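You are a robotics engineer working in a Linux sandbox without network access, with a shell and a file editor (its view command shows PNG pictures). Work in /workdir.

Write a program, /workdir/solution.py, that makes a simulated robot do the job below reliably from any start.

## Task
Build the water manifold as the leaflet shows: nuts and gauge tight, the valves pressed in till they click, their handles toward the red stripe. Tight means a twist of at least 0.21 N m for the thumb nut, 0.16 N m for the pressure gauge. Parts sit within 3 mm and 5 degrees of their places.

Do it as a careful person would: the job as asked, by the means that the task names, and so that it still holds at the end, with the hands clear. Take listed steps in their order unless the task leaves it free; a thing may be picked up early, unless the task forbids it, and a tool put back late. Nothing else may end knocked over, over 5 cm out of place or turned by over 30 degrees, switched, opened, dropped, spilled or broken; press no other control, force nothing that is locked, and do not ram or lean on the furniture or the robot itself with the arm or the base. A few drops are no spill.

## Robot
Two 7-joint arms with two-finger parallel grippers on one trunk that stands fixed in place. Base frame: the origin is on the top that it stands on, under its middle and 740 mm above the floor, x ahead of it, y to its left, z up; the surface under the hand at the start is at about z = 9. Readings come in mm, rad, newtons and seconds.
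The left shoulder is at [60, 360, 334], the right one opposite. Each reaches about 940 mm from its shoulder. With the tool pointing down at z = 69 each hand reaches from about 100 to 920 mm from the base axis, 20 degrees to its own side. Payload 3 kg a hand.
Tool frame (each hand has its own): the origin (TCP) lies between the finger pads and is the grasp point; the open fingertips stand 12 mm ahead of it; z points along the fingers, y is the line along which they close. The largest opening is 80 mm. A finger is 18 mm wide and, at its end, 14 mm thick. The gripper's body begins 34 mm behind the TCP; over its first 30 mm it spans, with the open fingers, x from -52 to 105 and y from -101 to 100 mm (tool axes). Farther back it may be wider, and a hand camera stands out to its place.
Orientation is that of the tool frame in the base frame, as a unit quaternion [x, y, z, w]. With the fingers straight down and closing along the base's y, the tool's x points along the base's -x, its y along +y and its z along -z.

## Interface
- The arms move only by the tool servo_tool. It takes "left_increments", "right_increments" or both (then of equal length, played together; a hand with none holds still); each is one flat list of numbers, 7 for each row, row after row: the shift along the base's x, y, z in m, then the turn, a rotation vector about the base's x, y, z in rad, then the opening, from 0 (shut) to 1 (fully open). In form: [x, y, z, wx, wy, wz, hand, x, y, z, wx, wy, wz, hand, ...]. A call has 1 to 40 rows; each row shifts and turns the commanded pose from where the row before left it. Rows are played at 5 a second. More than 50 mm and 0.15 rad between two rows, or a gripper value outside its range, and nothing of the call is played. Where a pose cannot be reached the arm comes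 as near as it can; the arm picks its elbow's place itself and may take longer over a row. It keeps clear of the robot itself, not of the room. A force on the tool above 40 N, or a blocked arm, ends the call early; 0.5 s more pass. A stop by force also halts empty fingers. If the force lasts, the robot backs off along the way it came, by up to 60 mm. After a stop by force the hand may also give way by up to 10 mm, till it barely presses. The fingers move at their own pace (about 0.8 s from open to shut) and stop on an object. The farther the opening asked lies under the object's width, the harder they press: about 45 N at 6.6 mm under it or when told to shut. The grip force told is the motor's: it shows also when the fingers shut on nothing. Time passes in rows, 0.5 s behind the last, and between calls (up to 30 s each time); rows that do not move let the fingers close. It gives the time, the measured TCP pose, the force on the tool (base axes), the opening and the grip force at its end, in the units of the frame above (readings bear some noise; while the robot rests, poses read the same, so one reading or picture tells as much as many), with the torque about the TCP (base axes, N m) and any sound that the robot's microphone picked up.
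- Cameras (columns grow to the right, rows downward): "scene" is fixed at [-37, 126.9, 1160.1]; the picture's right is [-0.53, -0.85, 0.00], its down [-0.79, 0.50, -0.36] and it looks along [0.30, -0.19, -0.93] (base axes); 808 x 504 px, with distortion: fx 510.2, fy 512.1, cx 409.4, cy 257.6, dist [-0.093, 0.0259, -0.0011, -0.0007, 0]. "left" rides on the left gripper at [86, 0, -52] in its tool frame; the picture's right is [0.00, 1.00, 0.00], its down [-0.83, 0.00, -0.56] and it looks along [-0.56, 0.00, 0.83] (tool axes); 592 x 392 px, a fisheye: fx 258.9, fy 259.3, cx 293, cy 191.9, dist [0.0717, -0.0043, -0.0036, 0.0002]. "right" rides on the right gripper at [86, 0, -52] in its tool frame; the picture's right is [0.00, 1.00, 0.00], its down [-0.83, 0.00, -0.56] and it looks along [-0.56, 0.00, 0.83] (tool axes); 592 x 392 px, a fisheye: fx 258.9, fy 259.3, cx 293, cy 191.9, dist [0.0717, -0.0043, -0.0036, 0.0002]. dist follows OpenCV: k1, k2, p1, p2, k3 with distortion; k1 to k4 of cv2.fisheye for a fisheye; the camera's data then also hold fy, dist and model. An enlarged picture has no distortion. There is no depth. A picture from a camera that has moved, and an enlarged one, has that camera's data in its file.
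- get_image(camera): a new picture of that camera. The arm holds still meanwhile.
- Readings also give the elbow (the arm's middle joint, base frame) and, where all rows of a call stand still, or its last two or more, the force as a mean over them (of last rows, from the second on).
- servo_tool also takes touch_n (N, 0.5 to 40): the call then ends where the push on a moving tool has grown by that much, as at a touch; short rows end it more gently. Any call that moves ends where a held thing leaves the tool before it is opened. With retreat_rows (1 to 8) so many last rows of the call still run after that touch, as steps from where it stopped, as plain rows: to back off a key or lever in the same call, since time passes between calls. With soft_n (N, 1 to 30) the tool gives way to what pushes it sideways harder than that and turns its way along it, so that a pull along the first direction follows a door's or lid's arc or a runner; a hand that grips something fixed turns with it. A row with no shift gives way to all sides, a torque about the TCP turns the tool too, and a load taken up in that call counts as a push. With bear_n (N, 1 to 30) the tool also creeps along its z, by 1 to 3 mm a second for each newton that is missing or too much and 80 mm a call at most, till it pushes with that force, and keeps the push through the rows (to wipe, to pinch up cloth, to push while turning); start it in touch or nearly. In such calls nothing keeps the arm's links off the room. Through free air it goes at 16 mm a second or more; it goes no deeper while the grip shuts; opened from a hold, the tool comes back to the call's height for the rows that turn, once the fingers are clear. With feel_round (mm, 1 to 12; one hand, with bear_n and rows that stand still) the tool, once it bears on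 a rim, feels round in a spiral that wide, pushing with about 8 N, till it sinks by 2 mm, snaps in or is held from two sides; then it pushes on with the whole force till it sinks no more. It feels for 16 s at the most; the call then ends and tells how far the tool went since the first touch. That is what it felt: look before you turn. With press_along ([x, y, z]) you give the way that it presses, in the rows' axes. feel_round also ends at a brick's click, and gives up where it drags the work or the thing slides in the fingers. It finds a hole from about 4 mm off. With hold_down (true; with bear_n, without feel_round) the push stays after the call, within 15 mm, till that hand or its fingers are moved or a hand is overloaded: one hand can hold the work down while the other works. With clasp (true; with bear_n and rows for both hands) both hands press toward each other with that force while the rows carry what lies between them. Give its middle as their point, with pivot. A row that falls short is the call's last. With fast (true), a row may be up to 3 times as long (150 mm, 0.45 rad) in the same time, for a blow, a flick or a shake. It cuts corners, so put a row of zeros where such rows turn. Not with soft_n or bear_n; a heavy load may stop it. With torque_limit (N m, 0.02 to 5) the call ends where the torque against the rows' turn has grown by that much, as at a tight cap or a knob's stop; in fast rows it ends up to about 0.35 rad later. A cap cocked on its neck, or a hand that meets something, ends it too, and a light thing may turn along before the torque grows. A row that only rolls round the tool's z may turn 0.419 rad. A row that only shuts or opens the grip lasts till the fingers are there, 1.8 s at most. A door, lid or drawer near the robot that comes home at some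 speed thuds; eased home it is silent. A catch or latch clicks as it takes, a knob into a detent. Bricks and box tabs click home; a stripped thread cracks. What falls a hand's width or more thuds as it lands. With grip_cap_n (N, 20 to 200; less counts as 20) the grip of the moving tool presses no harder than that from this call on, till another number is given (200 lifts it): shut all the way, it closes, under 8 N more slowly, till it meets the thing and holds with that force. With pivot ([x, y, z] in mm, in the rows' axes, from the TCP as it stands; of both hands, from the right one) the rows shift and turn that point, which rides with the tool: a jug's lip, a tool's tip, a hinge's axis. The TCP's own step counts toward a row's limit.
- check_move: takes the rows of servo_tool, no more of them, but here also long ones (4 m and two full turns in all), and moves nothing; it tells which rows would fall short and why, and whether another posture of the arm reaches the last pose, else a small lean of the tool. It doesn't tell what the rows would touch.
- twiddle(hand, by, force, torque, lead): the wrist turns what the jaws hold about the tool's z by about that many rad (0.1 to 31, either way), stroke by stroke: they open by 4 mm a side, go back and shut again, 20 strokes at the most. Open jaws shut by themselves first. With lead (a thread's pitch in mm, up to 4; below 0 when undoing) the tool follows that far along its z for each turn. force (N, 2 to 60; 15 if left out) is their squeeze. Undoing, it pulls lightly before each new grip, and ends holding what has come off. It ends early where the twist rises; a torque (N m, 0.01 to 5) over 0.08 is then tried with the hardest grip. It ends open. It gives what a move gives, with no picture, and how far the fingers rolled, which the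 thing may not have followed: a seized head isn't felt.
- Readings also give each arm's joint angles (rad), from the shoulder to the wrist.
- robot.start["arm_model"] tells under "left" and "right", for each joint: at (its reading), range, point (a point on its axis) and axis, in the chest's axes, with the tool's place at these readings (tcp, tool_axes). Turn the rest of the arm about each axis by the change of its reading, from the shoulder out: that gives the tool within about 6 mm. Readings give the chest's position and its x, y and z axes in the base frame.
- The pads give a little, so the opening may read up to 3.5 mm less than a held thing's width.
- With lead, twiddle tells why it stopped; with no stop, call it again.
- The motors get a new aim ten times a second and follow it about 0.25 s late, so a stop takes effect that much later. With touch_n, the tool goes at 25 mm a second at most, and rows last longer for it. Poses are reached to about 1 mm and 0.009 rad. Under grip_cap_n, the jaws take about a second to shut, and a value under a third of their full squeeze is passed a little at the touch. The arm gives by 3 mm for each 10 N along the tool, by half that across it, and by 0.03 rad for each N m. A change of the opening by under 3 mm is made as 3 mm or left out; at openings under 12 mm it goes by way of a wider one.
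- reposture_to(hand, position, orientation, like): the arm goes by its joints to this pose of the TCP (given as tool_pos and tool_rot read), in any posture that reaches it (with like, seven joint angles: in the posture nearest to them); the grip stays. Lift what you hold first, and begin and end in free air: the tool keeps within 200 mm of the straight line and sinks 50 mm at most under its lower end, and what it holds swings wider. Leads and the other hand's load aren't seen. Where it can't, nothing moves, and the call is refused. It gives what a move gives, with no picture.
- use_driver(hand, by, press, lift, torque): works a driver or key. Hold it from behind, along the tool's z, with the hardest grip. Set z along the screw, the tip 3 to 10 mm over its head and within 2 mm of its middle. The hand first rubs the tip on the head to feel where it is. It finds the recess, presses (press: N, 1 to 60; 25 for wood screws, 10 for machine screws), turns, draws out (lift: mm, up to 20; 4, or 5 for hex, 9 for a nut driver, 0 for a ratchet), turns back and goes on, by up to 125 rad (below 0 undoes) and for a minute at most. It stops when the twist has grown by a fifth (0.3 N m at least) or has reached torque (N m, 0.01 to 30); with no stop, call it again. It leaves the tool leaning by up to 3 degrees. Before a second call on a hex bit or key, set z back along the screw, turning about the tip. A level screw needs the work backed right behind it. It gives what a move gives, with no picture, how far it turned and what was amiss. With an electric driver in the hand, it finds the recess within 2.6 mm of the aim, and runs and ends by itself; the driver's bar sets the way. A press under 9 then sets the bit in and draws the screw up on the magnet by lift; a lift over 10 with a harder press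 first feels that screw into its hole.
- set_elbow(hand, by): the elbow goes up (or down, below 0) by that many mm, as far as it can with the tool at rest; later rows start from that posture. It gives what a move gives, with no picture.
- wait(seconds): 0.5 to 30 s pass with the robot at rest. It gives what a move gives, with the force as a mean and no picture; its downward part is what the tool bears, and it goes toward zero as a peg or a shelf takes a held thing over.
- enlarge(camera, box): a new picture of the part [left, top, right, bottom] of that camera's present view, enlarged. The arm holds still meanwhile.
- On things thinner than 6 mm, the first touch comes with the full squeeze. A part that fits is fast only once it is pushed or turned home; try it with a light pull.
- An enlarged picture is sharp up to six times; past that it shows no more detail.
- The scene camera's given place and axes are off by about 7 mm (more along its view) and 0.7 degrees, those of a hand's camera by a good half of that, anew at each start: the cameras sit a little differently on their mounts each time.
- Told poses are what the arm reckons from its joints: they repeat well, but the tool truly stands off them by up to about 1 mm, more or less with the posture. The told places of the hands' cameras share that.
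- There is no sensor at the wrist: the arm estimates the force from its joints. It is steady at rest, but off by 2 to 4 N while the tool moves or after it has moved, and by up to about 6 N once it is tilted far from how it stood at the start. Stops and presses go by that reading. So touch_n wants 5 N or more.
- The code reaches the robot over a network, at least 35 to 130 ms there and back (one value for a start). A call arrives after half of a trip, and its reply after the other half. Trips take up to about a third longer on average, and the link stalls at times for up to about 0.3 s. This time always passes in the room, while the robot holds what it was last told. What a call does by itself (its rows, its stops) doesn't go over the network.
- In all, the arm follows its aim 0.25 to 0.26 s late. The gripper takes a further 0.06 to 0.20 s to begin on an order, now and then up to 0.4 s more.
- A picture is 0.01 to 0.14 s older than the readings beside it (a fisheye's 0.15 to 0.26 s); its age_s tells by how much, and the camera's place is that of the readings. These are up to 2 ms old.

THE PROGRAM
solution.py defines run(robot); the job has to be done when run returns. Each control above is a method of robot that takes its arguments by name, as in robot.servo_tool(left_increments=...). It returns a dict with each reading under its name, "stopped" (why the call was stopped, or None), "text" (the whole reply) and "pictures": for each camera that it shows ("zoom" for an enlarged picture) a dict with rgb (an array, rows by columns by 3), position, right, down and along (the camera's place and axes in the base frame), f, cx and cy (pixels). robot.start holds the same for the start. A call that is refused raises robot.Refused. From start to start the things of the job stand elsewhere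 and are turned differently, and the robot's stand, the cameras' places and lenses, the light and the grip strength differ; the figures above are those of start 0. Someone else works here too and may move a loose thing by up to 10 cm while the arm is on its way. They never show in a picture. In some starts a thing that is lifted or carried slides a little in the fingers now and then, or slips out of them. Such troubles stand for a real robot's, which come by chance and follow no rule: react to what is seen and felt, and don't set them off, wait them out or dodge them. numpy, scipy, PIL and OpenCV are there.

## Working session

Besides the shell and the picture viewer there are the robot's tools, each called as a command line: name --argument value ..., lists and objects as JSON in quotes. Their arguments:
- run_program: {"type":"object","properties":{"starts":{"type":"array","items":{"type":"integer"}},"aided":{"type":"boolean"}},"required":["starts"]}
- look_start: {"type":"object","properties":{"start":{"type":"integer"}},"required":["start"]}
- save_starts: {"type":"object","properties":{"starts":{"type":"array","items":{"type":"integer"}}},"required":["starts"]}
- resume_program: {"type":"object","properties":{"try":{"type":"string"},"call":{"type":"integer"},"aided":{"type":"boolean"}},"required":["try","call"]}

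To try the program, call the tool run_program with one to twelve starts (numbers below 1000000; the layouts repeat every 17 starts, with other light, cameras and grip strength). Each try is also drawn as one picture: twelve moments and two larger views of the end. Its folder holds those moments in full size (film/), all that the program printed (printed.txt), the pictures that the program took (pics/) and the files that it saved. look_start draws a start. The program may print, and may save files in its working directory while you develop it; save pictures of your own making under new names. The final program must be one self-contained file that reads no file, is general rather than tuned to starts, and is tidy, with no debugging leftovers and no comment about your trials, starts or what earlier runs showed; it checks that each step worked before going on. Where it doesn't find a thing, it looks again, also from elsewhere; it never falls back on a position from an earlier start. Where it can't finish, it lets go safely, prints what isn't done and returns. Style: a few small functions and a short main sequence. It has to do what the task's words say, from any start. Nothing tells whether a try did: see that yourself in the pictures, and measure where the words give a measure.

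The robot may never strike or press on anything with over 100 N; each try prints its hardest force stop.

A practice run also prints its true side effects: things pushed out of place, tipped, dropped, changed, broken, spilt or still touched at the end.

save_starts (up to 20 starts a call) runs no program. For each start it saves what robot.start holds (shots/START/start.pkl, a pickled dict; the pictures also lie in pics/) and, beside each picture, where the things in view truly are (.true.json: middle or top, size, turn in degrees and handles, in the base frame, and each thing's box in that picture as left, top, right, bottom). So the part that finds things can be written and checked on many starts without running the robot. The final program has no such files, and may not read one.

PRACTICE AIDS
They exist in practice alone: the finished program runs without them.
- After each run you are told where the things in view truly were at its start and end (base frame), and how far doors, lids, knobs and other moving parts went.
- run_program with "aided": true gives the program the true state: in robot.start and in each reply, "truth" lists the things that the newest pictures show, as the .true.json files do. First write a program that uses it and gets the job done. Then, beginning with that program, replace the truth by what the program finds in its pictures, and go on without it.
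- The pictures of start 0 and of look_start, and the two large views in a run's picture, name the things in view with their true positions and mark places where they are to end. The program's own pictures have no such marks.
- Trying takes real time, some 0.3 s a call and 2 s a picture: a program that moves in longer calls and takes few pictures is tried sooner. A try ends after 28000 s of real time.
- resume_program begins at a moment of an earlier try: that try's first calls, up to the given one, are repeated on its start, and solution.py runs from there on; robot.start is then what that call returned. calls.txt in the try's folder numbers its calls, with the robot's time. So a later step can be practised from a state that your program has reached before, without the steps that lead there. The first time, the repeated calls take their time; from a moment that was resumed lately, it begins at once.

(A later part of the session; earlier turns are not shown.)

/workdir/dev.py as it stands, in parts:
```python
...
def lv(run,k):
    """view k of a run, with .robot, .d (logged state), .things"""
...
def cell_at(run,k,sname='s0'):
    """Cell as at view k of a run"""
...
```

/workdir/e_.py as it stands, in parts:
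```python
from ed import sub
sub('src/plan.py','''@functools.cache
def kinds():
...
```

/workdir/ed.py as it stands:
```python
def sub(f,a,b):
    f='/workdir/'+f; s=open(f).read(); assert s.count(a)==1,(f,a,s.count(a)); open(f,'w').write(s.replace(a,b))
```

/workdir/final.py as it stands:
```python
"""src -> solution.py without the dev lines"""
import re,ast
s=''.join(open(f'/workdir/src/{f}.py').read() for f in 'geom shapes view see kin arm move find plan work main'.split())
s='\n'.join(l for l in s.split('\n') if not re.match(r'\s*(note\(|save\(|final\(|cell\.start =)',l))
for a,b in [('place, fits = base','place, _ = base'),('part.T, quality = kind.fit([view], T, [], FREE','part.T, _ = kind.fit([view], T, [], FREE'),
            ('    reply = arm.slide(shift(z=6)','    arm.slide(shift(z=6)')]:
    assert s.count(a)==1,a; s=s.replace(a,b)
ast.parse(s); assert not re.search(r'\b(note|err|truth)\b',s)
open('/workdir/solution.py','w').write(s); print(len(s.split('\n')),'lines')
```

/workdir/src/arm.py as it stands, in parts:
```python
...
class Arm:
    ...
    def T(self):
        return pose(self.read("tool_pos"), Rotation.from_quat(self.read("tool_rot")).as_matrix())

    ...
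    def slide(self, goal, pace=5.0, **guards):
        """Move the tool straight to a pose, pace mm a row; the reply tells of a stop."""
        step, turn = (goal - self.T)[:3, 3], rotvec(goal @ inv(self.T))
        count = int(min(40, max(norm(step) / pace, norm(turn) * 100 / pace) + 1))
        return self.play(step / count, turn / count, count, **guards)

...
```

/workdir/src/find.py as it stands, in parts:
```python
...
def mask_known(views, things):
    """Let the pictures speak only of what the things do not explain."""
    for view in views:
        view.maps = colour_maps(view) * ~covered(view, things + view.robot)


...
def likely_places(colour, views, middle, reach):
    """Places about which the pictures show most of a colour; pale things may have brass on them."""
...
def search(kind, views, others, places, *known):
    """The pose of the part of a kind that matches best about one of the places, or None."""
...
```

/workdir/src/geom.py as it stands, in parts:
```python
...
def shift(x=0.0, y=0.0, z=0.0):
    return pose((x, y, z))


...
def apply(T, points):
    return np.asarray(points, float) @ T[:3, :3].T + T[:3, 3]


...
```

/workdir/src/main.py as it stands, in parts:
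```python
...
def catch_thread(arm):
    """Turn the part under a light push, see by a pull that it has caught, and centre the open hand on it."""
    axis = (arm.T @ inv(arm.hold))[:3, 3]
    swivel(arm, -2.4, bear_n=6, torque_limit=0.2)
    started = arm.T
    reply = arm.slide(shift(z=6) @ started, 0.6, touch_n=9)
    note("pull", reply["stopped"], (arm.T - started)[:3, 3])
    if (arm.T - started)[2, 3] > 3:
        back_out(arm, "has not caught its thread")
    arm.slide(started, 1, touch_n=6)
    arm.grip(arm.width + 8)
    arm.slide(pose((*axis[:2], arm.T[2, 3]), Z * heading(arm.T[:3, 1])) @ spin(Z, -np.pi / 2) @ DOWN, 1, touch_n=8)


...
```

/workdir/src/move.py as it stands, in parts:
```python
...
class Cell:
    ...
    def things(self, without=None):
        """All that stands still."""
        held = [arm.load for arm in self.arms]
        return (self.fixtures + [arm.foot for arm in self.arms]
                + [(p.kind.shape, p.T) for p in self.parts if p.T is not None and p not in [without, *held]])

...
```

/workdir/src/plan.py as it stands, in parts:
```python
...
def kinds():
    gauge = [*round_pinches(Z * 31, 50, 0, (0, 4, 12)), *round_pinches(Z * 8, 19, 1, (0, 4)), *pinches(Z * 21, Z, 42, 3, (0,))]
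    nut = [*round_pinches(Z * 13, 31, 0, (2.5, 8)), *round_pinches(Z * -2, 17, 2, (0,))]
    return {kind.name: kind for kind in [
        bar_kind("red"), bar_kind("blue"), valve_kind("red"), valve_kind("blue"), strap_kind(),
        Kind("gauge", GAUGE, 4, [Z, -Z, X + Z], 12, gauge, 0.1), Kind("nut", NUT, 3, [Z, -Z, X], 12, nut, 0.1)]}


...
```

```bash
cd /workdir && export OMP_NUM_THREADS=1 OPENBLAS_NUM_THREADS=1 && cat > b_.py <<'E'
from ed import sub
sub('src/main.py','arm.slide(shift(z=6) @ started, 0.6, touch_n=9)','arm.slide(shift(z=10) @ started, 0.6, touch_n=9)')
sub('src/main.py','if (arm.T - started)[2, 3] > 3:','if (arm.T - started)[2, 3] > 1:')
sub('final.py',"('    reply = arm.slide(shift(z=6)','    arm.slide(shift(z=6)')","('    reply = arm.slide(shift(z=10)','    arm.slide(shift(z=10)')")
sub('src/plan.py','[Z, -Z, X + Z], 12, gauge','[Z, -Z, X + Z, X], 12, gauge')
E
python3 b_.py; cat > a_.py <<'E'
from dev import *
import time
run='runs/038_start136'
ks=[k for k in range(78,140) if abs(lv(run,k).T[2,3]-375)<30]; print(ks)
groups=[]; 
for k in ks:
    if groups and groups[-1][-1]==k-1 and len(groups[-1])<8: groups[-1].append(k)
    else: groups.append([k])
for g in groups[:5]:
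    c=cell_at(run,g[0]); views=[lv(run,k) for k in g]; mask_known(views,c.things())
    pl=likely_places('pale',views,apply(c.plate.T,(40,0,0)),(400,740))
    print(g,len(pl),np.flatnonzero(norm(pl[:,:2]-(583,385),axis=1)<40),pl[:6,:2].round().tolist())
    t=time.time(); search(kinds()['gauge'],views,c.things(),pl[:24]); print(time.time()-t)
E
python3 a_.py
```

```text
[83, 84, 85, 87, 88, 89, 90, 93, 94, 95, 96, 97, 98, 99, 100, 103, 104, 105, 106, 107, 108, 109, 110, 113, 114, 115, 116, 117, 118, 119, 120, 123, 124, 125, 126, 127, 128, 129, 130, 133, 134, 135, 136, 137, 138, 139]
[83, 84, 85] 17 [] [[-20.0, -166.0], [-20.0, -86.0], [8.0, -486.0], [-4.0, -238.0], [60.0, 94.0], [220.0, -214.0]]
  # search gauge [  67.79 -434.84   40.85] [-0.82  0.54 -0.16] score -0.19 
3.0485754013061523
[87, 88, 89, 90] 6 [0] [[588.0, 386.0], [-20.0, 238.0], [-20.0, 118.0], [-20.0, 78.0], [-20.0, 186.0], [72.0, 446.0]]
  # search gauge [582.78 384.18  24.93] [1. 0. 0.] score 1.18 
3.0425333976745605
[93, 94, 95, 96, 97, 98, 99, 100] 15 [1] [[-20.0, -646.0], [584.0, 386.0], [304.0, 54.0], [-20.0, -742.0], [68.0, -446.0], [328.0, -218.0]]
  # search gauge [  60.44 -427.87   24.98] [ 1. -0. -0.] score 0.03 
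4.0140907764434814
[103, 104, 105, 106, 107, 108, 109, 110] 15 [1] [[-4.0, 506.0], [584.0, 390.0], [308.0, 50.0], [328.0, -218.0], [68.0, -446.0], [584.0, -482.0]]
  # search gauge [584.44 385.23  18.54] [-0.96 -0.28  0.03] score 0.62 
2.879159688949585
[113, 114, 115, 116, 117, 118, 119, 120] 13 [1] [[-16.0, 486.0], [588.0, 390.0], [328.0, 50.0], [584.0, -482.0], [328.0, -218.0], [64.0, -450.0]]
  # search gauge [316.56  33.68  36.92] [ 0.71 -0.    0.71] score 0.02 
3.6048243045806885
```

```bash
cd /workdir && wc -l src/*.py && cat src/find.py
```

```text
  118 src/arm.py
  173 src/find.py
  124 src/geom.py
  105 src/kin.py
  214 src/main.py
  169 src/move.py
  208 src/plan.py
  149 src/see.py
   82 src/shapes.py
  102 src/view.py
  247 src/work.py
 1691 total


# ---------------------------------------------------------------- finding things


def mask_known(views, things):
    """Let the pictures speak only of what the things do not explain."""
    for view in views:
        view.maps = colour_maps(view) * ~covered(view, things + view.robot)


def rest_poses(kind, places):
    """The ways a part can lie with its main piece over each of the places."""
    poses = []
    for up in kind.ups:
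        tilt = pose(turn=Rotation.align_vectors([Z], [up])[0].as_matrix())
        middle, lowest = apply(tilt, kind.heart), apply(tilt, kind.corners)[:, 2].min()
        poses += [spin(Z, k * np.pi / 12) @ shift(-middle[0], -middle[1], -lowest) @ tilt for k in range(24)]
    return (np.array([pose(place) for place in places])[:, None] @ poses).reshape(-1, 4, 4)


def best_poses(looks, views, poses, slack):
    """The three best matches that differ, from the given beginnings."""
    return looks.distinct(views, looks.climb(views, looks.distinct(views, poses, 14), slack), 3)


def grid(middle, reach, step):
    xs, ys = (np.arange(-r, r + 1, step) for r in reach)
    return np.stack(np.broadcast_arrays(xs[:, None], ys, 0), -1) + np.multiply(middle, (1, 1, 0))


def find_fixture(looks, views, middle, reach):
    """The pose of something large that stands about square to the robot."""
    poses = np.array([pose(place, Z * angle) for place in grid(middle, reach, 20).reshape(-1, 3)
                      for angle in np.radians(np.arange(-30, 31, 10))])
    T = best_poses(looks, views, poses, LEVEL)[0]
    return T if looks.share(views, T) > 0.2 else None


def likely_places(colour, views, middle, reach):
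    """Places about which the pictures show most of a colour; pale things may have brass on them."""
    points, layers = grid(middle, reach, 4), [COLOURS.index(c) for c in (colour, "brass" if colour == "pale" else colour)]
    votes = np.zeros(points.shape[:2])
    for height in (14, 32, 60):
        total, weight = np.zeros((2, *points.shape[:2]))
        for view in views:
            pixels = view.project(points + Z * height)
            value = view.sample(view.maps[..., layers].max(2), pixels) * view.inside(pixels)
            nearness = (300 / norm(points - view.T[:3, 3], axis=2)) ** 4
            total, weight = total + value * nearness, weight + (value != 0) * nearness
        shown = ndimage.gaussian_filter(np.maximum(total / (weight + 0.03), 0), 3.3)
        votes = np.maximum(votes, shown - 0.7 * ndimage.gaussian_filter(shown, 10) - height / 1000)
    peaks = (votes == ndimage.maximum_filter(votes, 7)) & (votes > 0.08)
    return points[peaks][np.argsort(-votes[peaks])]


def search(kind, views, others, places, *known):
    """The pose of the part of a kind that matches best about one of the places, or None."""
    def judged(T, slack):
        near = sorted(views, key=lambda view: -kind.match([view], T[None])[0][0])[:3]
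        T, quality = kind.fit(near, T, others, slack, (5, 3, 2))
        leaning = slack is FREE or (unit(np.array(kind.ups)) @ T[2, :3]).max() < 0.98
        unlikely = 0.2 * leaning + max(0, abs(gaps(kind.shape, T, others)[0]) - 3) / 25
        return kind.share(views, T) + quality - unlikely, T

    floors = [(solids[:1], T) for solids, T in others if solids is TABLE or solids is BLOCK or solids is PLATE]
    places = places * [1, 1, 0] + 300 * Z
    places[:, 2] -= first_hit(floors, places, np.tile(-Z, (len(places), 1)))[0]
    poses = best_poses(kind, views, np.array([*rest_poses(kind, places), *known]), LEVEL)
    found = [judged(T, LEVEL) for T in poses]
    if max(score for score, _ in found) < 1.3:
        turns = [pose(turn=R) @ pose(-kind.heart) for R in Rotation.random(500, random_state=2).as_matrix()]
        middles = np.array([pose(apply(poses[0], kind.heart) * [1, 1, 0] + Z * height) for height in (20, 35, 50, 75)])
        found += [judged(T, FREE) for T in best_poses(kind, views, (middles[:, None] @ turns).reshape(-1, 4, 4), FREE)]
        quarters = [pose(kind.heart, R) @ pose(-kind.heart) for R in Rotation.create_group("O").as_matrix()]
        found += [judged(T, FREE) for T in kind.distinct(views, max(found, key=lambda pair: pair[0])[1] @ quarters, 4)]
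    score, T = max(found, key=lambda pair: pair[0])
    note("search", kind.name, apply(T, kind.centre), T[2, :3], "score %.2f" % score, err(None, kind, T))
    return T if score > 0.68 else None


def find_plate(cell):
    looks = Looks(PLATE, 14)
    for arm, place in zip([*cell.arms, cell.arms[0]], [(340, 40, 0), (340, -200, 0), (340, 300, 0)]):
        view = cell.look(go_look(cell, [arm], place, 420, (0.1,)))
        mask_known([view], cell.fixtures)
        if (T := find_fixture(looks, [view], (330, 30, 0), (140, 440))) is not None:
            cell.plate = Part(Looks(PLATE, 6), looks.fit([view], T, [], LEVEL, (10, 6, 4))[0])
            cell.fixtures += [(PLATE, cell.plate.T), (WALLS, cell.plate.T)]
            cell.unseen.pop()
            return
    raise Trouble("the mounting plate is not to be seen")


def calibrate(cell, arm):
    """Learn from pictures of the plate how the hand's camera sits on its mount, and where the plate is."""
    plate, views = cell.plate, []
    for y, distance, lean in ((0, 330, 0.0), (-70, 240, 0.45), (70, 250, 0.5), (-30, 260, 0.25)):
        def unlike_before(tools, ways):
            return 8 * (1 - ways[:, 2]) + sum(2 * np.maximum(0, tools[:, :3, 0] @ view.tool[:3, 0])
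                                              + 2 * ways @ unit(view.T[:3, 3] - plate.T[:3, 3]) for view in views)

        with contextlib.suppress(Trouble):
            go_look(cell, [arm], apply(plate.T, (0, y, 30)), distance, (lean, lean + 0.3, lean + 0.55), unlike_before)
            views.append(cell.look(arm, apply(plate.T, list(itertools.product((-92, 92), (-150, 150), (18, 60))))))
    if len(views) < 2:
        raise Trouble(f"the {arm.name} camera cannot be brought to the plate")

    def state(x):
        return pose(x[:3] / 3, x[3:6] / 1500), plate.kind.moved(plate.T, LEVEL @ x[6:])

    def misfits(x):
        mount, T = state(x)
        return np.concatenate([misfit(view, found, T, view.told @ mount) for view, found in zip(views, edges)])

    x = np.zeros(12)
    for reach in (20, 14, 10, 7, 7, 4, 4, 2, 1.2):
        edges = [find_edges(view, PLATE, state(x)[1], view.robot, reach, 3) for view in views]
        x = robust_fit(misfits, x, np.concatenate([found[3] for found in edges]), reach)
        for view in views:
            view.T = view.told @ state(x)[0]
    note("calib", arm.name, len(views), x[:3] / 3, np.degrees(x[3:6] / 1500), state(x)[1][:3, 3], np.median(np.abs(misfits(x))))
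    if np.median(np.abs(misfits(x))) > 0.7:
        raise Trouble(f"the pictures of the {arm.name} camera do not fit the plate")
    arm.mount, plate.T[:] = state(x)


def overview(cell):
    """Pictures of the whole bench, each time from other places."""
    views, offset, cell.offset = [], cell.offset, cell.rng.uniform(-70, 70, 2)
    for x, y in ((-110, -450), (170, -450), (170, -150), (-110, -150), (-110, 150), (170, 150), (170, 450), (-110, 450)):
        with contextlib.suppress(Trouble):
            place = apply(cell.plate.T, (x + offset[0], y + offset[1], 0))
            views.append(cell.look(go_look(cell, cell.arms, place, 380, (0.0, 0.3, 0.55), lambda _, ways: 18 * (1 - ways[:, 2]))))
    return views


def find_parts(cell, views, middle, reach):
    """Seek the parts whose place is not known."""
    mask_known(views, cell.things())
    for part in cell.parts:
        if part.T is None and len(places := likely_places(part.kind.colour, views, middle, reach)[:24]):
            part.T = search(part.kind, views, cell.things(), places)
            for view in views if part.T is not None else []:
                view.maps *= ~covered(view, [(part.kind.shape, part.T)])


def find_surroundings(cell):
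    """Find the parts' block and the leaflet; the pictures of the bench that show them."""
    views, found = overview(cell), []
    mask_known(views, cell.things())
    for shape, step, place, reach in ((BLOCK, 14, (60, -340, 0), (80, 80)), (LEAFLET, 24, (260, 0, 0), (100, 160))):
        looks = Looks(shape, step)
        if (T := find_fixture(looks, views, apply(cell.plate.T, place), reach)) is None:
            raise Trouble("the parts' block or the leaflet is not to be seen")
        found.append((shape, looks.fit(views, T, cell.things(), LEVEL, (10, 5, 3))[0]))
        note("fixture", (inv(cell.plate.T) @ found[-1][1])[:3, 3], np.degrees(rotvec(found[-1][1])))
    cell.fixtures += found
    cell.unseen.clear()
    return views


def survey(cell):
    """Find the plate, what stands about it, and the parts."""
    persist(cell, find_plate)
    for arm in cell.arms:
        persist(cell, calibrate, arm)
    views = persist(cell, find_surroundings)
    cell.parts = [Part(kinds()[name]) for name, count in COUNTS.items() for _ in range(count)]
    find_parts(cell, views, apply(cell.plate.T, (40, 0, 0)), (340, 720))


COUNTS = {"red bar": 1, "blue bar": 1, "red valve": 3, "blue valve": 3, "strap": 2, "gauge": 1, "nut": 2}
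```

```bash
cd /workdir && cat src/work.py src/main.py && cat a_.py
```

```text
# ---------------------------------------------------------------- taking parts

HELD, SLIPPED = [.04, .04, .04, .01, .03, .02], [1, .04, 1, .01, 1, .02]


def look_about(cell, place, distance, *views):
    """Pictures of a place from two sides, with those that there are already."""
    def from_aside(_, ways):
        return 6 * (1 - ways[:, 2]) + sum(25 * np.maximum(0, ways @ unit(view.T[:3, 3] - place) - 0.8) for view in views)

    while len(views) < 2:
        views += (cell.look(go_look(cell, cell.arms, place, distance, (0.1, 0.4, 0.65, 0.9), from_aside)),)
    return views


def seek_missing(cell, place):
    """Seek the parts whose place is not known: about a place, then on the whole bench."""
    if any(part.T is None for part in cell.parts):
        with contextlib.suppress(Trouble):
            find_parts(cell, look_about(cell, place * [1, 1, 0], 330), place, (220, 220))
    if any(part.T is None for part in cell.parts):
        find_parts(cell, overview(cell), apply(cell.plate.T, (40, 0, 0)), (400, 740))


def inspect(cell, part):
    """Look at a part from two sides and learn how it, and what lies about it, stands now; whether it is still there."""
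    middle = part.middle
    views = look_about(cell, middle, 210 + part.kind.radius / 2)
    for other in cell.parts:
        if other.T is not None and not other.step and norm(other.middle - middle) < 150 + other.kind.radius:
            mask_known(views, cell.things(other))
            if other is part or other.kind.match(views, other.T[None])[1] > 0.8:
                other.T = search(other.kind, views, cell.things(other), apply(other.T, [other.kind.heart]), other.T)
    find_parts(cell, views, middle, (140, 140))
    return part.T is not None and norm(part.middle - middle) < 40


def choose(cell, kind):
    """The part of a kind to take next, freshly seen; one that lies on the plate comes first."""
    def rank(part):
        return (np.abs(apply(inv(cell.plate.T), part.middle)[:2]) > (103, 190)).any(), part.tries // 2

    for _ in range(3):
        place = cell.plate.middle
        if loose := [part for part in cell.parts if part.kind is kind and not part.step and part.T is not None]:
            part = min(loose, key=rank)
            place = part.middle
            if inspect(cell, part):
                return part
        seek_missing(cell, place)
    raise Trouble(f"no {kind.name} is to be seen")


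def close_up(cell, arm, kind, T):
    arm.rest()
    return cell.look(arm, apply(T, kind.corners))


def grasp(arm, part, k):
    """From before a grasp: go in, close the fingers and see that they hold the part."""
    before, opening, goal, width = arm.T, arm.opening, part.T @ part.kind.grasps[k], part.kind.widths[k]
    if not arm.slide(goal @ shift(z=-BACK / 3), touch_n=8)["stopped"]:
        arm.slide(goal, touch_n=8)
    if apart(arm.T, goal)[0] < 3.5:
        arm.grip(0)
        if -4.5 < arm.gap - width < 4:
            arm.load, arm.width, arm.sure, part.step, part.tries = part, arm.gap, False, None, 0
            arm.hold = part.kind.grasps[k] @ pose((inv(goal) @ arm.T)[:3, 3] * [1, 0, 1])
            return
        arm.grip(opening)
    part.missed.append(goal)
    arm.slide(before, touch_n=15)
    raise Trouble(f"the {part.kind.name} was not where the fingers went")


def measure_hold(cell, arm, *views):
    """See how the part lies between the fingers, where it may have slid or tipped; the picture of that."""
    def fit(hold, shares, reaches):
        T, quality = kind.fit(views, arm.T @ inv(hold), cell.things(), slack_along(arm.T, shares), reaches)
        return inv(T) @ arm.T, quality

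    def score(found):
        return found[1] - 0.15 - np.dot(apart(found[0], arm.hold), (0.004, 0.3))

    arm.rest()
    if arm.gap < arm.width - 4:
        raise Trouble(f"the {arm.load.kind.name} has slipped out")
    kind, views = arm.load.kind, [cell.look(arm), *views]
    hold, quality = fit(arm.hold, HELD, (5, 3, 2, 1.2))
    note("hold", kind.name, (inv(hold) - inv(arm.hold))[:3, 3], np.degrees(rotvec(inv(hold) @ arm.hold)), "q %.2f" % quality, err(cell, kind, arm.T @ inv(hold)))
    if quality < 0.58:
        slid = [fit(arm.hold @ inv(pose((x, 0, z), Y * tip)), SLIPPED, (8, 3))
                for x in (-9, 0, 9) for z in (-4, 5, 14) for tip in np.linspace(-0.45, 0.45, 5)]
        best = max((fit(each, SLIPPED, (3, 2, 1.2)) for each, _ in sorted(slid, key=score)[-4:]), key=score)
        note("slid?", (inv(best[0]) - inv(arm.hold))[:3, 3], np.degrees(rotvec(inv(best[0]) @ arm.hold)), "q %.2f score %.2f" % (best[1], score(best)), err(cell, kind, arm.T @ inv(best[0])))
        hold = best[0] if score(best) > quality else hold
    arm.sure = len(views) > 1 or (arm.sure or quality > 0.45) and not has_slid(arm.hold, hold)
    arm.hold = hold
    return views[0]


def has_slid(before, hold):
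    return np.greater(apart(before, hold), (4, 0.06)).any()


def drag_clear(cell, part):
    """Slide a part out of a tight spot, with the shut fingertips on top of it."""
    def drag(arm, way, q):
        note("drag", part.kind.name, arm.name, part.middle, way)
        arm.grip(0)
        travel(cell, arm, q)
        arm.check_reach(-BACK * Z)
        arm.slide(shift(z=-BACK - 20) @ arm.T, 3, touch_n=6)
        arm.play(way / 30, (0, 0, 0), 30, bear_n=7, press_along=[0, 0, -1])
        arm.slide(shift(z=BACK) @ arm.T, 8)
        part.T = pose(way) @ part.T

    first_that_works(drag, draggings(cell, part)[:15])


def approach(cell, options):
    """Bring an opened hand before the first of the grasps that it can get to; the arm and that grasp."""
    def go(arm, k, opening, q):
        arm.grip(opening)
        travel(cell, arm, q)
        arm.check_reach(BACK * arm.T[:3, 2])

    return first_that_works(go, options[:12])[:2]


def pick_up(cell, kind, goals):
    """Take up a loose part of a kind in a way that leads to one of the goals."""
    part = choose(cell, kind)
    part.tries += 1
    try:
        arm, k = approach(cell, pickings(cell, part, goals) if part.tries % 4 else [])
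    except NoWay:
        drag_clear(cell, part)
        raise Trouble(f"the {kind.name} lay in a tight spot") from None
    note("pick", kind.name, arm.name, arm.opening, kind.grasps[k][:3, 3], kind.grasps[k][:3, 2], (part.T @ kind.grasps[k])[:3, 2])
    view, slack = close_up(cell, arm, kind, part.T), LEVEL.copy()
    slack[:3, :3] = np.eye(3) - 0.98 * np.outer(*[unit(part.middle - view.T[:3, 3])] * 2)
    T, quality = kind.fit([view], part.T, cell.things(part), slack)
    note("last look", (T - part.T)[:3, 3], np.degrees(rotvec(T @ inv(part.T))), "q %.2f" % quality, err(cell, kind, T))
    if quality < max(0.35, 0.76 - 0.12 * part.tries):
        raise Trouble(f"the {kind.name} seems to have been moved")
    part.T = T
    grasp(arm, part, k)
    if arm.slide(shift(z=15) @ arm.T, touch_n=15)["stopped"] and arm.gap > arm.width - 4:
        let_go(arm, TIGHT)
        raise Trouble(f"the {kind.name} is stuck")
    arm.slide(shift(z=kind.radius / 2) @ arm.T @ shift(z=-BACK * 0.7), 8, touch_n=20)
    measure_hold(cell, arm)


def present(cell, giver, costs):
    """Bring the other hand before one of the cheapest grasps, and see the hold with both cameras; that grasp and its picture."""
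    def meet(k, q_giver, q_taker):
        note("meet", kind.widths[k], kind.grasps[k][:3, 3], kind.grasps[k][:3, 2], giver.chain.forward(q_giver[None])[0][0][:3, 2:].T)
        taker.grip(kind.widths[k] + SPARE)
        travel(cell, giver, q_giver)
        swing_to(cell, taker, q_taker)

    kind, taker = giver.load.kind, cell.other(giver)
    costs = costs + kind.beside(giver.hold, round(giver.gap) + 1)
    options = [(k, *meeting(cell, giver, kind.grasps[k])) for k in np.argsort(costs)[:4] if costs[k] < np.inf]
    options.sort(key=lambda option: costs[option[0]] + option[1])
    k, _, _ = first_that_works(meet, [(k, *postures) for k, cost, *postures in options if cost < 60])
    view = close_up(cell, taker, kind, giver.T @ inv(giver.hold))
    measure_hold(cell, giver, view)
    return k, view


def hand_over(cell, giver, goals):
    """Pass the part to the other hand, which takes it by a grasp that leads to a goal, unless it has slid meanwhile."""
    part, kind, taker, before = giver.load, giver.load.kind, cell.other(giver), giver.hold
    k, view = present(cell, giver, prospects(cell, part, goals)[taker])
    if has_slid(before, giver.hold) or kind.beside(giver.hold, round(giver.gap) - 4)[k] == np.inf:
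        return
    T = giver.T @ inv(giver.hold)
    part.T, quality = kind.fit([view], T, [], FREE * 0.03)
    note("taker sees", (inv(T) @ part.T)[:3, 3], np.degrees(rotvec(inv(T) @ part.T)), "q %.2f" % quality, err(cell, kind, part.T))
    grasp(taker, part, k)
    clear = giver.T @ shift(z=-BACK)
    let_go(giver, SPARE)
    if apart(giver.T, clear)[0] > 10:
        taker.slide(pose((giver.T - clear)[:3, 3]) @ taker.T, touch_n=10)
    measure_hold(cell, taker)


def fetch(cell, kind, goals):
    """Get a part of a kind into a hand that can put it at one of the goals; that arm."""
    if not any(arm.load for arm in cell.arms):
        pick_up(cell, kind, goals)
    for _ in range(6):
        arm = max(cell.arms, key=lambda arm: bool(arm.load))
        if placings(cell, arm, arm.load, goals, arm.hold[None], [arm.gap])[0][0] > 30:
            hand_over(cell, arm, goals)
        elif arm.sure:
            return arm
        else:
            present(cell, arm, kind.costs)
    raise Trouble(f"the {kind.name} cannot be brought to its place")


def let_go(arm, spare):
    """Open the fingers and draw back."""
    arm.load.T, arm.load = arm.T @ inv(arm.hold), None
    arm.grip(max(arm.width + spare, arm.gap))
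    arm.slide(arm.T @ shift(z=-BACK), touch_n=20)


def over_free_spot(cell, arm):
    """Bring what the hand holds over a free spot of the bench."""
    kind, spots = arm.load.kind, grid(cell.plate.T[:3, 3], (180, 540), 60).reshape(-1, 3)
    poses = shift(z=2) @ rest_poses(kind, spots)[::3]
    room = gaps(kind.shape, poses, cell.things()[1:])
    poses, room = poses[room > 10], room[room > 10]
    fits = gaps(hand_shape(round(arm.gap) + SPARE, BACK), poses @ arm.hold, cell.things(), 12) > 1
    some = cell.rng.permutation(np.flatnonzero(fits))[:250]
    tools = poses[some] @ arm.hold
    q, cost = reach_costs(cell, arm, tools, kind.hover @ tools)
    best = np.argsort(cost + norm(tools[:, :2, 3] - (400, 0), axis=1) / 100 - room[some] / 5)[:5]
    first_that_works(travel, [(cell, arm, q[k]) for k in best if cost[k] < np.inf])


def set_down(arm):
    """Lower what the hand holds till it rests, and let go."""
    arm.slide(shift(z=-5 - apply(arm.T @ inv(arm.hold), arm.load.kind.corners)[:, 2].min()) @ arm.T, 3, touch_n=6)
    let_go(arm, SPARE)


def recover(cell, keep):
    """After trouble: seek a part that has left the fingers, and keep or lay down one that has not."""
    for arm in cell.arms:
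        if arm.load:
            arm.grip(0)
            if arm.gap < 3:
                arm.load.T, arm.load = None, None
                arm.slide(shift(z=BACK) @ arm.T, 8, touch_n=15)
                arm.grip(80)
                seek_missing(cell, arm.T[:3, 3])
            elif arm.gap < arm.width - 4 or not keep:
                over_free_spot(cell, arm)
                set_down(arm)


# ---------------------------------------------------------------- putting parts in

PITCH = 1.5
LOOKS_SEATED = np.array([3.5, 2.6, 0.045])


@dataclasses.dataclass
class Step:
    """One part to put in: its seat on its base, how high over it the part enters and rests, and what makes it fast."""
    name: str
    base: str
    seat: np.ndarray
    enters: float
    rests: float = 0
    fasten: object = None


def back_out(arm, why):
    """Lift the held part off its place and tell the trouble."""
    arm.slide(arm.load.kind.hover @ arm.T, touch_n=15)
    raise Trouble(f"the {arm.load.kind.name} {why}")


def aim(cell, arm, base, seat):
    """See the held part and its place in the same picture; the tool's pose with the part seated."""
    view = measure_hold(cell, arm)
    if not arm.sure:
        back_out(arm, "has slid in the fingers")
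    others = [thing for thing in cell.things() if thing[1] is not base.T] + [(arm.load.kind.shape, arm.T @ inv(arm.hold))]
    place, fits = base.kind.fit([view], base.T, others, np.diag([.1, .1, .02, .002, .002, .005]), (3, 2, 1.2))
    note("aim", (place @ seat - base.T @ seat)[:3, 3], "q %.2f" % fits)
    return place @ seat @ arm.hold


def put_in(cell, arm, base, step):
    """Bring the held part over its place and lower it till it rests there; the tool's pose with the part seated."""
    kind = arm.load.kind
    _, (k,), (q,) = placings(cell, arm, arm.load, base.T @ step.seat @ kind.turns, arm.hold[None], [arm.gap])
    seat = step.seat @ kind.turns[k]
    travel(cell, arm, q)
    for height in (step.enters + 10, step.enters + 3):
        seated = aim(cell, arm, base, seat)
        arm.slide(shift(z=height) @ seated, 4, touch_n=8)
    arm.slide(shift(z=step.rests - 3) @ seated, 2, touch_n=6)
    note("left", (arm.T - seated)[:3, 3])
    if (arm.T - seated)[2, 3] > step.rests + 2.5:
        arm.play((0, 0, 0), (0, 0, 0), 3, bear_n=8, feel_round=3, press_along=[0, 0, -1])
        note("left after feeling", (arm.T - seated)[:3, 3])
    if (arm.T - seated)[2, 3] > step.rests + 2.5 or arm.gap < arm.width - 4:
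        back_out(arm, "does not go in")
    return seated


def swivel(arm, angle, **guards):
    """Turn the held part about its own upright axis, as far as the wrist allows."""
    limits = arm.q[6] - np.array([arm.chain.low[6] + 0.1, arm.chain.high[6] - 0.1])
    angle = np.clip(angle, *sorted(limits * (arm.chain.axis[6] @ arm.chain.tool[:3, 2])))
    offset = (arm.T @ inv(arm.hold) - arm.T)[:3, 3] * [1, 1, 0]
    arm.play((0, 0, 0), Z * angle / 22, 22, pivot=offset.tolist(), **guards)


def catch_thread(arm):
    """Turn the part under a light push, see by a pull that it has caught, and centre the open hand on it."""
    axis = (arm.T @ inv(arm.hold))[:3, 3]
    swivel(arm, -2.4, bear_n=6, torque_limit=0.2)
    started = arm.T
    reply = arm.slide(shift(z=10) @ started, 0.6, touch_n=9)
    note("pull", reply["stopped"], (arm.T - started)[:3, 3])
    if (arm.T - started)[2, 3] > 1:
        back_out(arm, "has not caught its thread")
    arm.slide(started, 1, touch_n=6)
    arm.grip(arm.width + 8)
    arm.slide(pose((*axis[:2], arm.T[2, 3]), Z * heading(arm.T[:3, 1])) @ spin(Z, -np.pi / 2) @ DOWN, 1, touch_n=8)


def last_stroke(arm, angle):
    """Take a new grip and turn on as far as the fingers hold."""
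    arm.opening = arm.gap
    arm.play((0, 0, 0), Z * angle / 4, 4)
    arm.grip(0)
    arm.play((0, 0, 0), -Z * angle / 10, 10)


def screw(torque, beyond, arm, seated):
    """Turn the part down on its thread till it is tight, and by an angle beyond that."""
    catch_thread(arm)
    for _ in range(6):
        if (left := (arm.T - seated)[2, 3]) > -4.5:
            reply = arm.call("twiddle", hand=arm.name, by=float(np.clip(4.5 * left, 8, 28)), lead=0.9 * PITCH, torque=torque)
            note("left", (arm.T - seated)[:3, 3])
            if "twist" in (reply["stopped"] or ""):
                if beyond:
                    last_stroke(arm, beyond)
                return True
    return False


def press(arm, seated):
    """Push the part home till it clicks, and ease the push."""
    for force in (30, 37):
        beyond = shift(z=-force / 2) @ seated
        if not arm.load.clicked and not arm.slide(beyond, 1, touch_n=force)["stopped"]:
            arm.play((arm.T - beyond)[:3, 3] / 5, (0, 0, 0), 5)
        note("left", (arm.T - seated)[:3, 3], arm.read("contact_force"))
    return arm.load.clicked or (arm.T - seated)[2, 3] < 3


def square_up(part, goals):
    """Take a part to stand upright over the nearest goal, and square unless it is plainly turned; that goal and turn."""
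    goal = min(goals, key=lambda goal: apart(goal, part.T)[1])
    off = inv(goal) @ part.T
    turn = heading(off[:3, 0]) if off[0, 0] < 0.95 else 0
    part.T = goal @ pose(Z * max(0, off[2, 3]), Z * turn)
    return goal, turn


def make_fast(arm, step, seated):
    """Fasten the held part where it needs that, and let go of it."""
    arm.load.fast = not step.fasten or step.fasten(arm, seated)
    arm.load.step = step
    let_go(arm, TIGHT + 1)


def grip_again(cell, part, goals):
    """Grip a part that stands in its place, turn it square and fasten it anew."""
    step, (goal, turn), part.tries = part.step, square_up(part, goals), part.tries + 1
    arm, k = approach(cell, [way for way in pickings(cell, part, goals) if part.kind.grasps[way[1], 2, 2] < -0.96])
    note("again", part.kind.name, arm.name, arm.opening, part.kind.grasps[k][:3, 3], part.kind.grasps[k][:3, 2], turn)
    grasp(arm, part, k)
    if turn:
        swivel(arm, -turn, touch_n=20)
    make_fast(arm, step, pose(goal[:3, 3], (arm.T @ inv(arm.hold))[:3, :3]) @ arm.hold)


def deviation(cell, part, goals):
    """How far pictures from two sides show the part aside of its goal, above it (mm) and turned (rad), even half round."""
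    kind, (goal, _) = part.kind, square_up(part, goals)
    cell.arms[0].rest()
    views = [cell.look(arm) for arm in cell.arms if norm(arm.T[:3, 3] - part.middle) < 130]
    views = look_about(cell, part.middle, 180 + kind.radius / 2, *views)
    mask_known(views, [])
    slack = np.diag([.3, .3, .3, .05, .05, 1 if len(goals) < 3 else 1e-4])
    fits = [kind.fit(views, part.T @ spin(Z, yaw), cell.things(part), slack, (5, 3, 2, 1.2))
            for yaw in ((0, np.pi) if len(goals) == 1 else (0,))]
    part.T, quality = max(fits, key=lambda found: found[1] + kind.share(views, found[0]))
    note("sits", part.kind.name, (part.T - goal)[:3, 3], np.degrees(rotvec(part.T @ inv(goal))), "q %.2f" % quality, err(cell, part.kind, part.T))
    off = (part.T - goal)[:3, 3]
    return np.array([norm(off[:2]), off[2], apart(part.T, goal)[1]] if quality > 0.35 else [np.inf] * 3)


def install(cell, step):
    """Put a part in unless one stands there, and see that it is fast and sits; if it doesn't, mend that and tell the trouble."""
    kind = kinds()[step.name]
    base = next((part for part in cell.parts if part.kind.name == step.base), cell.plate)
    goals = base.T @ step.seat @ kind.turns
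    if not any(part.step is step for part in cell.parts):
        arm = fetch(cell, kind, goals)
        make_fast(arm, step, put_in(cell, arm, base, step))
    part = next(part for part in cell.parts if part.step is step)
    off = deviation(cell, part, goals)
    if not part.fast or (off > LOOKS_SEATED * (1 + min(part.doubts, 3) / 5)).any():
        part.doubts += 1
        if step.fasten and (part.fast or off.max() < 12):
            grip_again(cell, part, goals)
        else:
            part.step = None
        raise Trouble(f"the {kind.name} did not sit in its place")
    part.T, _ = square_up(part, goals)


STEPS = [Step("blue bar", "plate", shift(45, 0, 26.2), 18), Step("red bar", "plate", shift(-45, 0, 26.2), 18),
         *(Step("strap", "plate", shift(0, y, 47.2), 24) for y in STUDS),
         *(Step("nut", "plate", shift(0, y, 64), 16, 8, functools.partial(screw, 0.33, 0.4)) for y in STUDS),
         Step("gauge", "blue bar", shift(0, GAUGE_PORT, 37.8), 8, 4.5, functools.partial(screw, 0.27, 0)),
         *(Step(f"{colour} valve", f"{colour} bar", pose((0, y, 30.8), Z * np.pi), 15, 7, press)
           for colour in ("blue", "red") for y in PORTS)]


def persist(cell, action, *arguments):
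    """Try an action till it works, fifteen times at most."""
    for arm in cell.arms:
        arm.chain.shunned.clear()
    for attempt in range(15):
        try:
            return action(cell, *arguments)
        except Trouble as trouble:
            print(f"Trouble: {trouble}")
            note("TROUBLE", trouble)
            with contextlib.suppress(Trouble):
                recover(cell, keep=attempt % 3 < 2)
    raise Trouble("given up")


def run(robot):
    cell, todo = Cell(robot), list(STEPS)
    cell.start = robot.start
    with contextlib.suppress(Trouble):
        survey(cell)
        seek_missing(cell, cell.plate.T[:3, 3])
        while todo:
            save(cell, "s%d" % (13 - len(todo)))
            persist(cell, install, todo[0])
            todo.pop(0)
    for arm in cell.arms:
        with contextlib.suppress(Trouble):
            recover(cell, keep=False)
        with contextlib.suppress(Trouble):
            if arm.load:
                set_down(arm)
            park(cell, arm, [cell.other(arm).q])
    print("Not done: " + ", ".join(step.name for step in todo) if todo else "The manifold is built.")
    final(cell)
from dev import *
import time
run='runs/038_start136'
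ks=[k for k in range(78,140) if abs(lv(run,k).T[2,3]-375)<30]; print(ks)
groups=[]; 
for k in ks:
    if groups and groups[-1][-1]==k-1 and len(groups[-1])<8: groups[-1].append(k)
    else: groups.append([k])
for g in groups[:5]:
    c=cell_at(run,g[0]); views=[lv(run,k) for k in g]; mask_known(views,c.things())
    pl=likely_places('pale',views,apply(c.plate.T,(40,0,0)),(400,740))
    print(g,len(pl),np.flatnonzero(norm(pl[:,:2]-(583,385),axis=1)<40),pl[:6,:2].round().tolist())
    t=time.time(); search(kinds()['gauge'],views,c.things(),pl[:24]); print(time.time()-t)
```

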